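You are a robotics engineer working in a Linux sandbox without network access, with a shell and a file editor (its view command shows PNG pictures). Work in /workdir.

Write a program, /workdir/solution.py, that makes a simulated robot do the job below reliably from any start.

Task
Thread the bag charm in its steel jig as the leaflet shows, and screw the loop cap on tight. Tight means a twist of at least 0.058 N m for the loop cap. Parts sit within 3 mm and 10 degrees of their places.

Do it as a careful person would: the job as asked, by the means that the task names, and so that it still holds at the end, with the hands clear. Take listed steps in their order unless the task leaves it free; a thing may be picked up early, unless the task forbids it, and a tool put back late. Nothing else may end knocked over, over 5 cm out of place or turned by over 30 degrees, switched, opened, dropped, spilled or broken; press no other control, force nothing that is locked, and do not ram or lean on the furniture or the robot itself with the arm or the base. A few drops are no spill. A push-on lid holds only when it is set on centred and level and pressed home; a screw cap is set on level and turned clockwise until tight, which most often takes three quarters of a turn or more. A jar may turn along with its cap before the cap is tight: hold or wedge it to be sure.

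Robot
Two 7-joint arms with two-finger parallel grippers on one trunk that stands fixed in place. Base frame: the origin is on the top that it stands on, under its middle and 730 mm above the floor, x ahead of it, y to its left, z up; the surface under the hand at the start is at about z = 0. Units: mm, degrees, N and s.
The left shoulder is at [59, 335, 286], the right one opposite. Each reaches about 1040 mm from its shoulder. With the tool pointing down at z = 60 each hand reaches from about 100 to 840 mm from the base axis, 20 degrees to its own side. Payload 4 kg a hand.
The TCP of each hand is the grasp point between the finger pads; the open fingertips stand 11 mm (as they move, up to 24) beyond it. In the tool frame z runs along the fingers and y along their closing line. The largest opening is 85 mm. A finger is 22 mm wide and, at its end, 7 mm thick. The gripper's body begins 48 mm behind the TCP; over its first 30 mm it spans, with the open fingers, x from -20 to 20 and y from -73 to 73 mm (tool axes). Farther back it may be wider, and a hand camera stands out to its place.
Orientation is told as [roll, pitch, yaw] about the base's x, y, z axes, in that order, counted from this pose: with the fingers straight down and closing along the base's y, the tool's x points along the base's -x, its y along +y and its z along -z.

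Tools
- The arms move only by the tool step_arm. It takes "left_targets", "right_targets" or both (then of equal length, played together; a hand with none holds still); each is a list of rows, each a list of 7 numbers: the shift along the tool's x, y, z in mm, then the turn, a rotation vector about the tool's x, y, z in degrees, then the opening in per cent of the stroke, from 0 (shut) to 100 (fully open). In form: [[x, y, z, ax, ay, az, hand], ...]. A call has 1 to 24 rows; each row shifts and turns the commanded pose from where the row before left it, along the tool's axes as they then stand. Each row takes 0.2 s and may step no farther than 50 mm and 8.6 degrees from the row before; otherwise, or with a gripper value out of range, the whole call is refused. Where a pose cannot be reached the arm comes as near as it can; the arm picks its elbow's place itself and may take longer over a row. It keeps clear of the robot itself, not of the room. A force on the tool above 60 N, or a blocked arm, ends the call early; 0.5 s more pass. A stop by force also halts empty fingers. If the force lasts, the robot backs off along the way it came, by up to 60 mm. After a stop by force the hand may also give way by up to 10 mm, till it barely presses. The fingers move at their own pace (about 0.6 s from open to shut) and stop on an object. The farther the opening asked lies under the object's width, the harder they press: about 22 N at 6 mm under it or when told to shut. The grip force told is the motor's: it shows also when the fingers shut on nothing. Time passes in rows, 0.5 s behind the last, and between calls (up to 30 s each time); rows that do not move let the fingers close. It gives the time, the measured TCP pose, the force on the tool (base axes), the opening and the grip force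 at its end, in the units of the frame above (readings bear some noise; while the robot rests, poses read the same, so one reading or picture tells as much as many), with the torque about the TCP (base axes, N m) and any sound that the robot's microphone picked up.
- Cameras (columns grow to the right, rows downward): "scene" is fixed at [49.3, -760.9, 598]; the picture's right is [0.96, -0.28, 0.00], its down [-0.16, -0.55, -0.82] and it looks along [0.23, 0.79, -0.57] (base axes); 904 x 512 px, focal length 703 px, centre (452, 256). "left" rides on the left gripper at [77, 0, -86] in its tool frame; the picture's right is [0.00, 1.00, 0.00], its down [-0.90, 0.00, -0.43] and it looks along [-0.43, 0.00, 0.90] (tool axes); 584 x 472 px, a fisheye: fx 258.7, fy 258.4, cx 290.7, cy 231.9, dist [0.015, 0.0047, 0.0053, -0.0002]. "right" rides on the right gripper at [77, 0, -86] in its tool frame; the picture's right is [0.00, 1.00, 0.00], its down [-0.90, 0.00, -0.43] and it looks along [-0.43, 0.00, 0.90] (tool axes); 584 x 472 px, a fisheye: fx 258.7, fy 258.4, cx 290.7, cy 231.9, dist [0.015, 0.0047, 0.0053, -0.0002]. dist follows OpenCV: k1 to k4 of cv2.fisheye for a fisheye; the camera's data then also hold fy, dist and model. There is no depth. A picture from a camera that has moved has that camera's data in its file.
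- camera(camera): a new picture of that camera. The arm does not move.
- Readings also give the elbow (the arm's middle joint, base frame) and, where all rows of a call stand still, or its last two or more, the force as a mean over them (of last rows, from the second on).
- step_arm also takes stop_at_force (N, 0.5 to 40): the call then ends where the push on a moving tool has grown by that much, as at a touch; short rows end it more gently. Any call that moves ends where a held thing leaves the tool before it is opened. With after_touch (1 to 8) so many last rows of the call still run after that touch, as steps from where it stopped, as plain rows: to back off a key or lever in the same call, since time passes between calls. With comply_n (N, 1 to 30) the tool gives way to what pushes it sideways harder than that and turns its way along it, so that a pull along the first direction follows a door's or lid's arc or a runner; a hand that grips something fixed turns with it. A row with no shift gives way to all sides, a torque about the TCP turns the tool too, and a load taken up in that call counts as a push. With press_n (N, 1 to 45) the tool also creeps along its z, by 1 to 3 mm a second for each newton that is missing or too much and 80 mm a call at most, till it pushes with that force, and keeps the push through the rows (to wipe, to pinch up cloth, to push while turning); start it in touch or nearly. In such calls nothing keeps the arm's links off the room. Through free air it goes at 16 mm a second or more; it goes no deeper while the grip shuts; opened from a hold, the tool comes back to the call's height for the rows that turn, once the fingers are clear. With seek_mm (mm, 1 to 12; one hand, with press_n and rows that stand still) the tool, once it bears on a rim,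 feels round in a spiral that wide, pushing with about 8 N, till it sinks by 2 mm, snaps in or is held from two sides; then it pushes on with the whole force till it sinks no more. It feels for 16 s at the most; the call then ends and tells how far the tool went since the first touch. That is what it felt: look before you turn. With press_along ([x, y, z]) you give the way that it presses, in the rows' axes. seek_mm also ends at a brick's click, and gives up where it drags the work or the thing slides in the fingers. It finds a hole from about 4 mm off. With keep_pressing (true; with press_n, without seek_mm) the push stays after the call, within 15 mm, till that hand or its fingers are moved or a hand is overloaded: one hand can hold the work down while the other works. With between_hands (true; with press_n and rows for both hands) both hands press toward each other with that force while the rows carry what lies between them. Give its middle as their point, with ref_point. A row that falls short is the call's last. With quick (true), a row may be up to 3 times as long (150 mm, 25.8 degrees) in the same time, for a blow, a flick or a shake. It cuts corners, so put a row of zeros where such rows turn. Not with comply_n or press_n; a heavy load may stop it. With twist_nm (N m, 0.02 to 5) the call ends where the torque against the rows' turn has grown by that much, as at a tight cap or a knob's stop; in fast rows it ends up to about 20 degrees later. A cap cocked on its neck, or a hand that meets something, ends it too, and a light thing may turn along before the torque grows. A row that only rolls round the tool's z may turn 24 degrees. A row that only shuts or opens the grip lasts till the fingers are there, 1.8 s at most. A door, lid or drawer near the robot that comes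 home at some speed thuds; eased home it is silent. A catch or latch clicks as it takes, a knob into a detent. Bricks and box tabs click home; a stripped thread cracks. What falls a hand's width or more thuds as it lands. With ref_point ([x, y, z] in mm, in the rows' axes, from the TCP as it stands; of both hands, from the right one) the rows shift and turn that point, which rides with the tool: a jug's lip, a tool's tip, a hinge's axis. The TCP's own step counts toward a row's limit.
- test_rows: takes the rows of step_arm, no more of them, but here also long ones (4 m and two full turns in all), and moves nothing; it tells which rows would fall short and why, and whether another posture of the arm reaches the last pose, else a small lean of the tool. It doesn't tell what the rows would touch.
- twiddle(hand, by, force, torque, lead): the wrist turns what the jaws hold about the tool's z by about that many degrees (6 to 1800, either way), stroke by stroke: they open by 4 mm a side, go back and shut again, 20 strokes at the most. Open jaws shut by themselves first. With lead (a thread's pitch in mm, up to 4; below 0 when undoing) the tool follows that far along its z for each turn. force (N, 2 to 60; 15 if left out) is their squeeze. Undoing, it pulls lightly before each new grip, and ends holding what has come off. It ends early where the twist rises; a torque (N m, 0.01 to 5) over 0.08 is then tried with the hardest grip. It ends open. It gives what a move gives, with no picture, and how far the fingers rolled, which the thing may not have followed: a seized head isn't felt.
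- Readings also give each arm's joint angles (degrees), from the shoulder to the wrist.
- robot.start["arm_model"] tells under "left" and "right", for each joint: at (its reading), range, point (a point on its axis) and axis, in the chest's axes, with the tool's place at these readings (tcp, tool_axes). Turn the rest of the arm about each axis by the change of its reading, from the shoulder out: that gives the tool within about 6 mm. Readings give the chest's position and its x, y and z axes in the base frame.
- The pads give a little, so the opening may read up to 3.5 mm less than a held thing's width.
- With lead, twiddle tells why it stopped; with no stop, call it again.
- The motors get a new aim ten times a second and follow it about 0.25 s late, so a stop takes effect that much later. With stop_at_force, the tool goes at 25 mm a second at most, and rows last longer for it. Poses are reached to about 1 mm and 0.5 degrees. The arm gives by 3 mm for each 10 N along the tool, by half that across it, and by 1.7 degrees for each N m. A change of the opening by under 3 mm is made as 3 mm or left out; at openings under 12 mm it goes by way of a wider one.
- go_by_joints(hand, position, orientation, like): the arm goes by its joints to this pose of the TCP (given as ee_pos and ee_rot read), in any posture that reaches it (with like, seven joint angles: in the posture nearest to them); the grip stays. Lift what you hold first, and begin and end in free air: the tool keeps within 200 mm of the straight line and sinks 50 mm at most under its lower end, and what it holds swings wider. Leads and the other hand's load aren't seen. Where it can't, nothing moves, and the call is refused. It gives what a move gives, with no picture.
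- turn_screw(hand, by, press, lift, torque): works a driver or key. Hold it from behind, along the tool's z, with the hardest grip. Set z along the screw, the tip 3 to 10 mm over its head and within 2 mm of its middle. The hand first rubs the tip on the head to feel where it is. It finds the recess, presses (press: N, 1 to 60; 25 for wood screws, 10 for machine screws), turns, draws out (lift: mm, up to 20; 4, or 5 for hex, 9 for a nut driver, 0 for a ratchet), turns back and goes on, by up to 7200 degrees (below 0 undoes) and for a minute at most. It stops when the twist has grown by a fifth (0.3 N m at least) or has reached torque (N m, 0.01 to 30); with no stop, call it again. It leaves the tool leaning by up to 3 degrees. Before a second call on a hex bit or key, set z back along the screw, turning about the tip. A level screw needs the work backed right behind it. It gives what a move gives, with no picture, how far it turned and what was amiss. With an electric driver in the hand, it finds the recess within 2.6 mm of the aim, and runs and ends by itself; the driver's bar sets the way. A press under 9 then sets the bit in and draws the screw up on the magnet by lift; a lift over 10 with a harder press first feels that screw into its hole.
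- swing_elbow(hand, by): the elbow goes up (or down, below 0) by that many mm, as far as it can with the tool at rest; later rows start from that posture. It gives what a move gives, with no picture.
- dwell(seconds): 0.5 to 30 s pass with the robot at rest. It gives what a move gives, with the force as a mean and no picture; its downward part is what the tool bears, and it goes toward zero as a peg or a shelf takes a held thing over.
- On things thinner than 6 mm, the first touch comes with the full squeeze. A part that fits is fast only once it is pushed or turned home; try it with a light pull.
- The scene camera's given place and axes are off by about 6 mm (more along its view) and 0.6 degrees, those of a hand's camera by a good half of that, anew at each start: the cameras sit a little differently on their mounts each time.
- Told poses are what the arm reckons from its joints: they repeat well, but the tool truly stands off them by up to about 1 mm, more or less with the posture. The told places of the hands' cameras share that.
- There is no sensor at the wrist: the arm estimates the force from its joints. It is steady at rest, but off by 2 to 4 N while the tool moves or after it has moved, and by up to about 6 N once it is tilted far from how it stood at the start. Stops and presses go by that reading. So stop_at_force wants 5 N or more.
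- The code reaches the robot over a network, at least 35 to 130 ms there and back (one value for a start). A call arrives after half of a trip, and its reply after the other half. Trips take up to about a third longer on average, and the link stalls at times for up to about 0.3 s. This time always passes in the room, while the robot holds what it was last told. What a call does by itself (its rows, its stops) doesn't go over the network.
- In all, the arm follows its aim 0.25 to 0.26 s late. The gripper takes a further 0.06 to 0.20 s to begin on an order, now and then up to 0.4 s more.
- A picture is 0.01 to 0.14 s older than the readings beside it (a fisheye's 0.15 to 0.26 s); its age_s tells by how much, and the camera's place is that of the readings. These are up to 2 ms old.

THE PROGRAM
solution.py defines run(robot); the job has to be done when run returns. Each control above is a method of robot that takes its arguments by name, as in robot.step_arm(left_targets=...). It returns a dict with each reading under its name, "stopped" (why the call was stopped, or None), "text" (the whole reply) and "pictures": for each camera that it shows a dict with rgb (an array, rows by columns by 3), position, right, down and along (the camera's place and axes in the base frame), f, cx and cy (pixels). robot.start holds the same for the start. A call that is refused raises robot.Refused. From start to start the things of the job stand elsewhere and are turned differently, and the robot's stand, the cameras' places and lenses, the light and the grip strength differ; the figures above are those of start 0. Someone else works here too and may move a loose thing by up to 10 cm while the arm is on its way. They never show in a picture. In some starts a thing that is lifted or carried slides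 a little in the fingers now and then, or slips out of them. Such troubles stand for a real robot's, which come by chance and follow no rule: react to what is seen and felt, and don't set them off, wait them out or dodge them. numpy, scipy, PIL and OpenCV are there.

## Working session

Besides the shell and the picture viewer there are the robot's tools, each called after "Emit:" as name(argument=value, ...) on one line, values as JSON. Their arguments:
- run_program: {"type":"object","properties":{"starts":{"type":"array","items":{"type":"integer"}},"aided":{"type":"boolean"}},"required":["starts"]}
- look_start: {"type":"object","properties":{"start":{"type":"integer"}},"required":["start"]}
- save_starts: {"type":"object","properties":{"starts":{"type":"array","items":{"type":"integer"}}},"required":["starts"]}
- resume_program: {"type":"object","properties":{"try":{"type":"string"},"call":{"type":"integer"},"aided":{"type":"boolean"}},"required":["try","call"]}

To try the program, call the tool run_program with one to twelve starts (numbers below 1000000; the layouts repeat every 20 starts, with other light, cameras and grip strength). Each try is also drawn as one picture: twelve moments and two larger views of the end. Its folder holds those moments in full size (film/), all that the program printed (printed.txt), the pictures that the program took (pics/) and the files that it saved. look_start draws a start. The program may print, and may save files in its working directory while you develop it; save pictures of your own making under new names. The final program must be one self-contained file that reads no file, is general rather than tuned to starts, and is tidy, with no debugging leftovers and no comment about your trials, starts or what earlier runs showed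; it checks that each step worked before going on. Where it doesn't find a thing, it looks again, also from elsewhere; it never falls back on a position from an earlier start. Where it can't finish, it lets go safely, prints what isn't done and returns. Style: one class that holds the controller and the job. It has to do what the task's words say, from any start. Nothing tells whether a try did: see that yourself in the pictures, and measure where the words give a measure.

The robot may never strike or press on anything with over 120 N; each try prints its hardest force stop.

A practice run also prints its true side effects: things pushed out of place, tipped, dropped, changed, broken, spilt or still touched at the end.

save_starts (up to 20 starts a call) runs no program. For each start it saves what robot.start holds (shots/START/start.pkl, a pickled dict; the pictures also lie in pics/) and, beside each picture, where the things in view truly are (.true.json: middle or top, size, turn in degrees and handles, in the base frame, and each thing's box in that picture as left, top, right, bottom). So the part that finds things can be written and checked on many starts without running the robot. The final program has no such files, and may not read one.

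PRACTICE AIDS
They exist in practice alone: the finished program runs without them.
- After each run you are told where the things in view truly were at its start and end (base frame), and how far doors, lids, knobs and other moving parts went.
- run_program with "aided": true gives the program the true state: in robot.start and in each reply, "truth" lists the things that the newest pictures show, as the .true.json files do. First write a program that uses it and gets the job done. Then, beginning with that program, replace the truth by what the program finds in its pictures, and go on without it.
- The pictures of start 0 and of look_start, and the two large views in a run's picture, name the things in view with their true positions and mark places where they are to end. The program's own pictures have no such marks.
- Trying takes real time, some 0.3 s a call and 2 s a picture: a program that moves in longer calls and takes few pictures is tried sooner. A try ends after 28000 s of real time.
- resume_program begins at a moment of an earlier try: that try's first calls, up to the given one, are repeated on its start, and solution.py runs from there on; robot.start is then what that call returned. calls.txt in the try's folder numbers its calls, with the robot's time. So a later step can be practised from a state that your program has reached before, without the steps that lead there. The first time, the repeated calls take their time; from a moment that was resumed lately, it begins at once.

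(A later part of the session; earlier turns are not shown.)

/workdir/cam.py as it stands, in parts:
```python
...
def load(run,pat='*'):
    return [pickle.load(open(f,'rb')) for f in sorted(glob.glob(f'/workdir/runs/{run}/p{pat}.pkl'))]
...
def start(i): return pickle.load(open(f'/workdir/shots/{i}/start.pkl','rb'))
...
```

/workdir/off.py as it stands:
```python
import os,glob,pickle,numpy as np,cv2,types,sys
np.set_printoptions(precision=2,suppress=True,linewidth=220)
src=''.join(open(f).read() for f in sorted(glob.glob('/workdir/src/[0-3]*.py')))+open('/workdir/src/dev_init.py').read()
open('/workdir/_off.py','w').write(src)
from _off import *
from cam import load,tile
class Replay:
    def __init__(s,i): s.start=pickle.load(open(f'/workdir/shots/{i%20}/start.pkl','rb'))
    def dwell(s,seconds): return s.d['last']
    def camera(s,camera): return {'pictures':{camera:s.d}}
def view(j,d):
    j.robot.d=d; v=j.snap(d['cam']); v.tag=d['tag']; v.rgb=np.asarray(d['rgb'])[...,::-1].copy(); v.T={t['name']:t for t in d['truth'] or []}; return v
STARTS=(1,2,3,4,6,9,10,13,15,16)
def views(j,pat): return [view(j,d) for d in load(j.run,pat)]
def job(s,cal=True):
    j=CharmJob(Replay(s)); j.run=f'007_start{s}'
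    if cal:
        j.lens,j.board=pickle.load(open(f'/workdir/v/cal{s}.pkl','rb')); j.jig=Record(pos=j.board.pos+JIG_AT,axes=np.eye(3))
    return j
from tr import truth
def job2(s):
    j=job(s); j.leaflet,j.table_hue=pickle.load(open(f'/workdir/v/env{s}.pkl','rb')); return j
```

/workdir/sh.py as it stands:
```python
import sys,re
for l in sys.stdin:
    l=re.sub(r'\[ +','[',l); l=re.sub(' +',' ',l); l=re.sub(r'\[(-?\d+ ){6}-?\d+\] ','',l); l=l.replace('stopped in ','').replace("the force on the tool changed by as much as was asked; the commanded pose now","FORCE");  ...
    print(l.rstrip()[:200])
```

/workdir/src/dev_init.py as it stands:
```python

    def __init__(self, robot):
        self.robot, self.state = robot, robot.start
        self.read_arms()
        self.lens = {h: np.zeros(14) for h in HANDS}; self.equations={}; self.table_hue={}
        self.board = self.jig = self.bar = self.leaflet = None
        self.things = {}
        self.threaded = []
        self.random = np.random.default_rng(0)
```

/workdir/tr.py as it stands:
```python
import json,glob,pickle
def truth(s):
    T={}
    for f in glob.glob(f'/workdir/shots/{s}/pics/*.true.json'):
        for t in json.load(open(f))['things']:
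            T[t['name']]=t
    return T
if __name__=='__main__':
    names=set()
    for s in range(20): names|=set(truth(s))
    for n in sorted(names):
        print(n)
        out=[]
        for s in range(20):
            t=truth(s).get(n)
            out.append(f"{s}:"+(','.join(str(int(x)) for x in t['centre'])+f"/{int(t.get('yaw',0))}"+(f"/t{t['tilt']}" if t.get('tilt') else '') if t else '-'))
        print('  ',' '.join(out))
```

View /workdir/v/a.png

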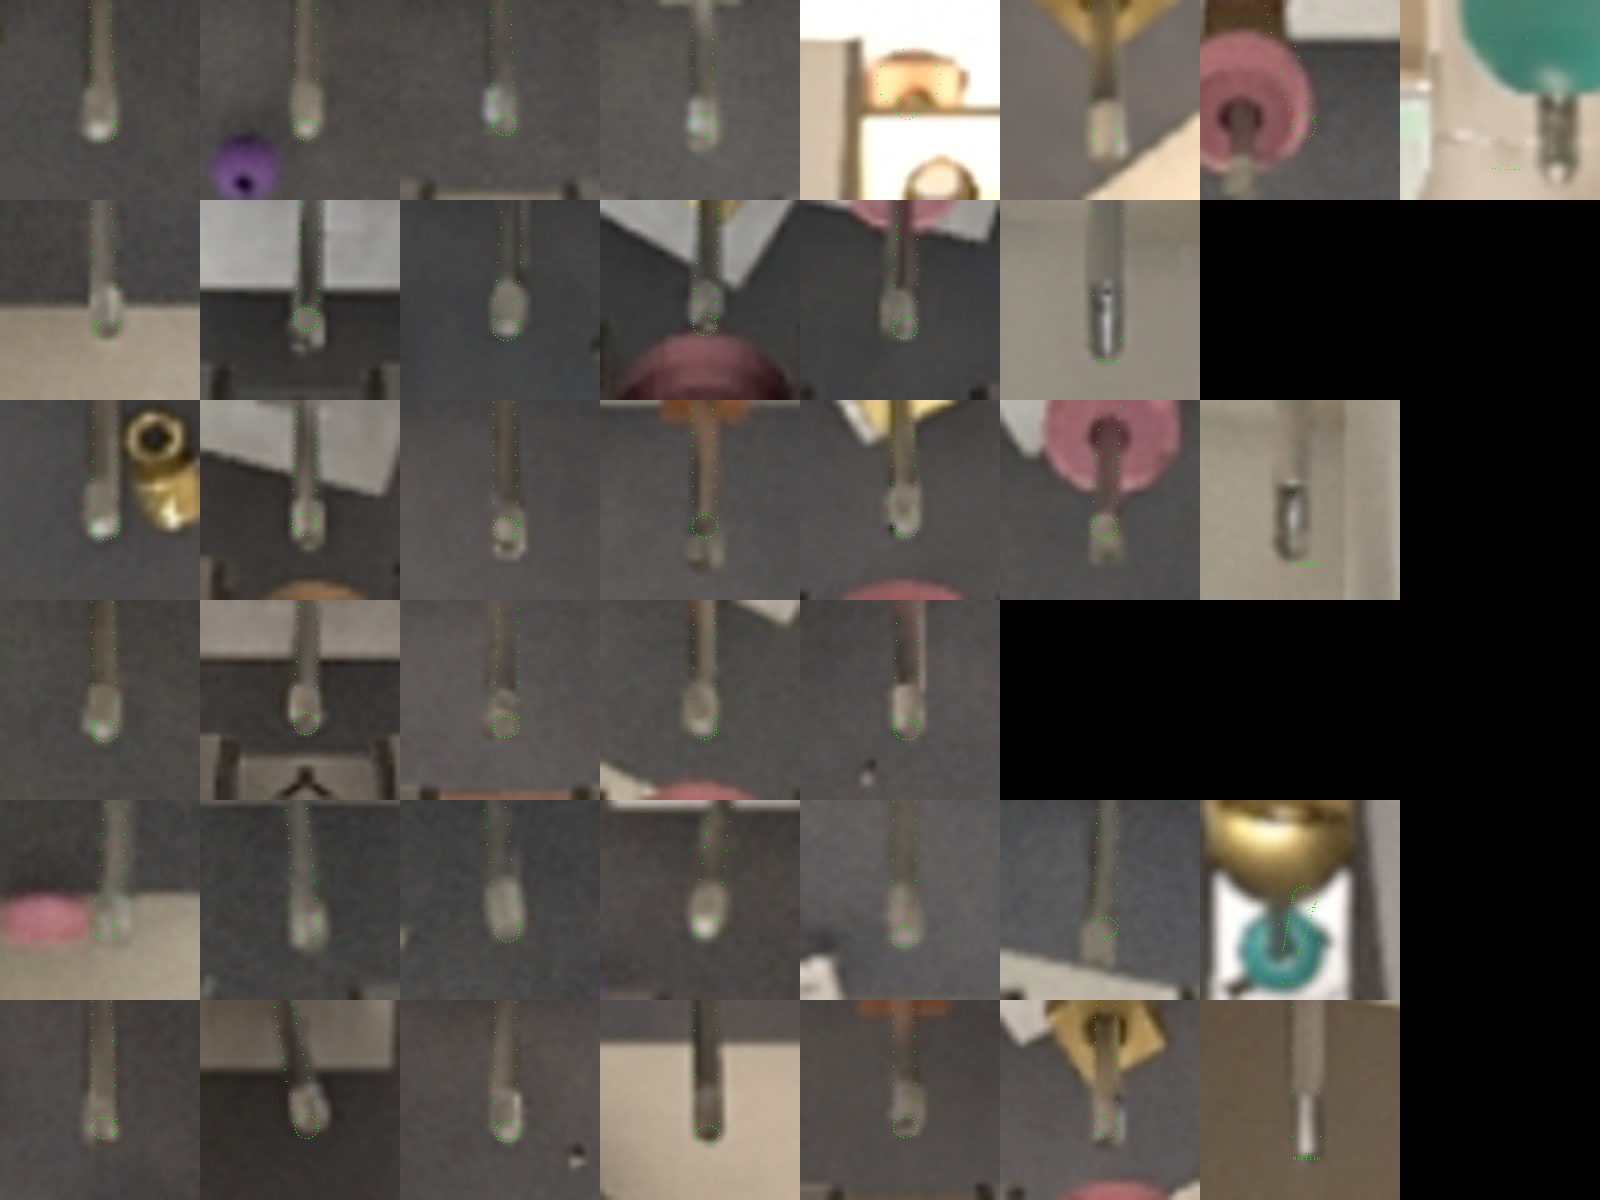

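```bash
cd /workdir && head -12 runs/007_start6/log.txt | python3 sh.py; python3 - <<'E'
from off import *
for s in (6,3,1):
    print(s,[(d['tag'][:9],t['tilt'],t['centre'][:2],t['yaw']) for d in load(f'007_start{s}','*_[hd][io][gn]*') for t in d['truth'] if t['name']=='charm bar'][:10])
print([t for t in load('007_start6','*_high*')[0]['truth'] if t['name'] in('charm bar','beading jig')])
print(pickle.load(open('shots/0/start.pkl','rb'))['arm_model']['left']['range'])
E
tail -30 runs/013_start6/printed.txt | cut -c1-300
```

```text
grip l [327.8 166.5 129.8] err [-0.2 0.5 -0.2] g 3.6 76.7 | [328.0, 166.0, 72.0] -90.0 0 inhand [0.6 -0.1 57.8]
lift l [328.1 166.1 180.6] err [0.1 0.1 0.6] g 3.6 79.1 | [328.0, 166.0, 123.0] -90.0 0 inhand [0.1 0.2 57.6]
carry l [236.1 41. 179.9] err [0.1 0. -0.1] g 3.6 81.3 | [236.0, 41.0, 122.0] -90.0 0 inhand [0.1 0.2 57.9]
over l [235.9 40.8 163.9] err [-0.1 -0.2 -0.1] g 3.6 82.6 | [236.0, 41.0, 107.0] -90.0 0 inhand [-0.1 -0. 56.9]
FAILED no clear way for the right arm
down l [235.8 41. 141.8] err [-0.2 0. -0. ] g 3.6 row 13 (left hand): FORCE l 91.1 | [236.0, 41.0, 84.0] -90.0 0 inhand [0. -0.1 57.8]
off l [236. 41.2 197.6] err [0. 0.2 0.8] g 30.0 94.1 | [236.0, 41.0, 84.0] -90.0 0 inhand [0.2 0.2 113.6]
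== wooden bead left cost 0.0 0.1 seat [0. 0. 17.8] z [0. 0. -1.] x [0.8 0.6 0. ] 0
hover l [329. 33.8 64.8] err [0. -0.2 0. ] g 33.7 132.9 | [329.0, 34.0, 17.0] -129.0 0 inhand [-0. -0.2 47.8]
at l [329.1 34. 34.7] err [0.1 0. -0.1] g 33.7 134.9 | [329.0, 34.0, 17.0] -129.0 0 inhand [-0.1 -0.1 17.7]
grip l [329. 34. 34.6] err [0. 0. -0.2] g 17.5 136.1 | [329.0, 34.0, 17.0] -129.0 0 inhand [-0.1 0. 17.6]
lift l [329.3 33.9 65. ] err [0.3 -0.1 0.2] g 17.5 137.4 | [330.0, 34.0, 48.0] -129.0 0 inhand [0.6 0.3 17. ]
6 [('high_wood', 2, [234.0, 41.0], -90.0), ('done_wood', 2, [234.0, 41.0], -90.0), ('high_alum', 2, [234.0, 41.0], -90.0), ('done_alum', 2, [234.0, 41.0], -90.0), ('high_copp', 2, [234.0, 41.0], -90.0), ('done_copp', 2, [234.0, 41.0], -90.0), ('high_bras', 2, [234.0, 41.0], -90.0), ('done_bras', 2, [234.0, 41.0], -90.0), ('high_teal', 2, [234.0, 41.0], -90.0), ('done_teal', 0, [236.0, 41.0], -90.0)]
3 [('high_wood', 0, [336.0, -9.0], -90.0), ('done_wood', 0, [336.0, -9.0], -90.0), ('high_copp', 0, [336.0, -9.0], -90.0), ('done_copp', 0, [336.0, -9.0], -90.0), ('high_bras', 0, [336.0, -9.0], -90.0), ('done_bras', 0, [336.0, -9.0], -90.0), ('high_pink', 0, [336.0, -9.0], -90.0), ('done_pink', 0, [336.0, -9.0], -90.0), ('high_teal', 0, [336.0, -9.0], -90.0), ('done_teal', 0, [337.0, -9.0], -90.0)]
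1 [('high_wood', 0, [236.0, -9.0], -90.0), ('done_wood', 0, [236.0, -9.0], -90.0), ('high_alum', 0, [236.0, -9.0], -90.0), ('done_alum', 0, [236.0, -9.0], -90.0), ('high_copp', 0, [236.0, -9.0], -90.0), ('done_copp', 0, [236.0, -9.0], -90.0), ('high_bras', 0, [236.0, -9.0], -90.0), ('done_bras', 0, [236.0, -9.0], -90.0), ('high_pink', 0, [236.0, -9.0], -90.0), ('done_pink', 0, [236.0, -9.0], -90.0)]
[{'name': 'charm bar', 'centre': [234.0, 41.0, 84.0], 'size': [22.0, 12.0, 127.0], 'yaw': -90.0, 'tilt': 2, 'foot_top_z': [21.0, 148.0]}, {'name': 'beading jig', 'centre': [236.0, 41.0, 23.0], 'size': [80.0, 60.0, 28.0], 'yaw': -90.0, 'tilt': 0, 'foot_top_z': [9.0, 37.0]}]
[[-175.0, 175.0], [-126.0, 126.0], [-175.0, 175.0], [2.0, 145.0], [-175.0, 175.0], [-117.0, 117.0], [-175.0, 175.0]]
```

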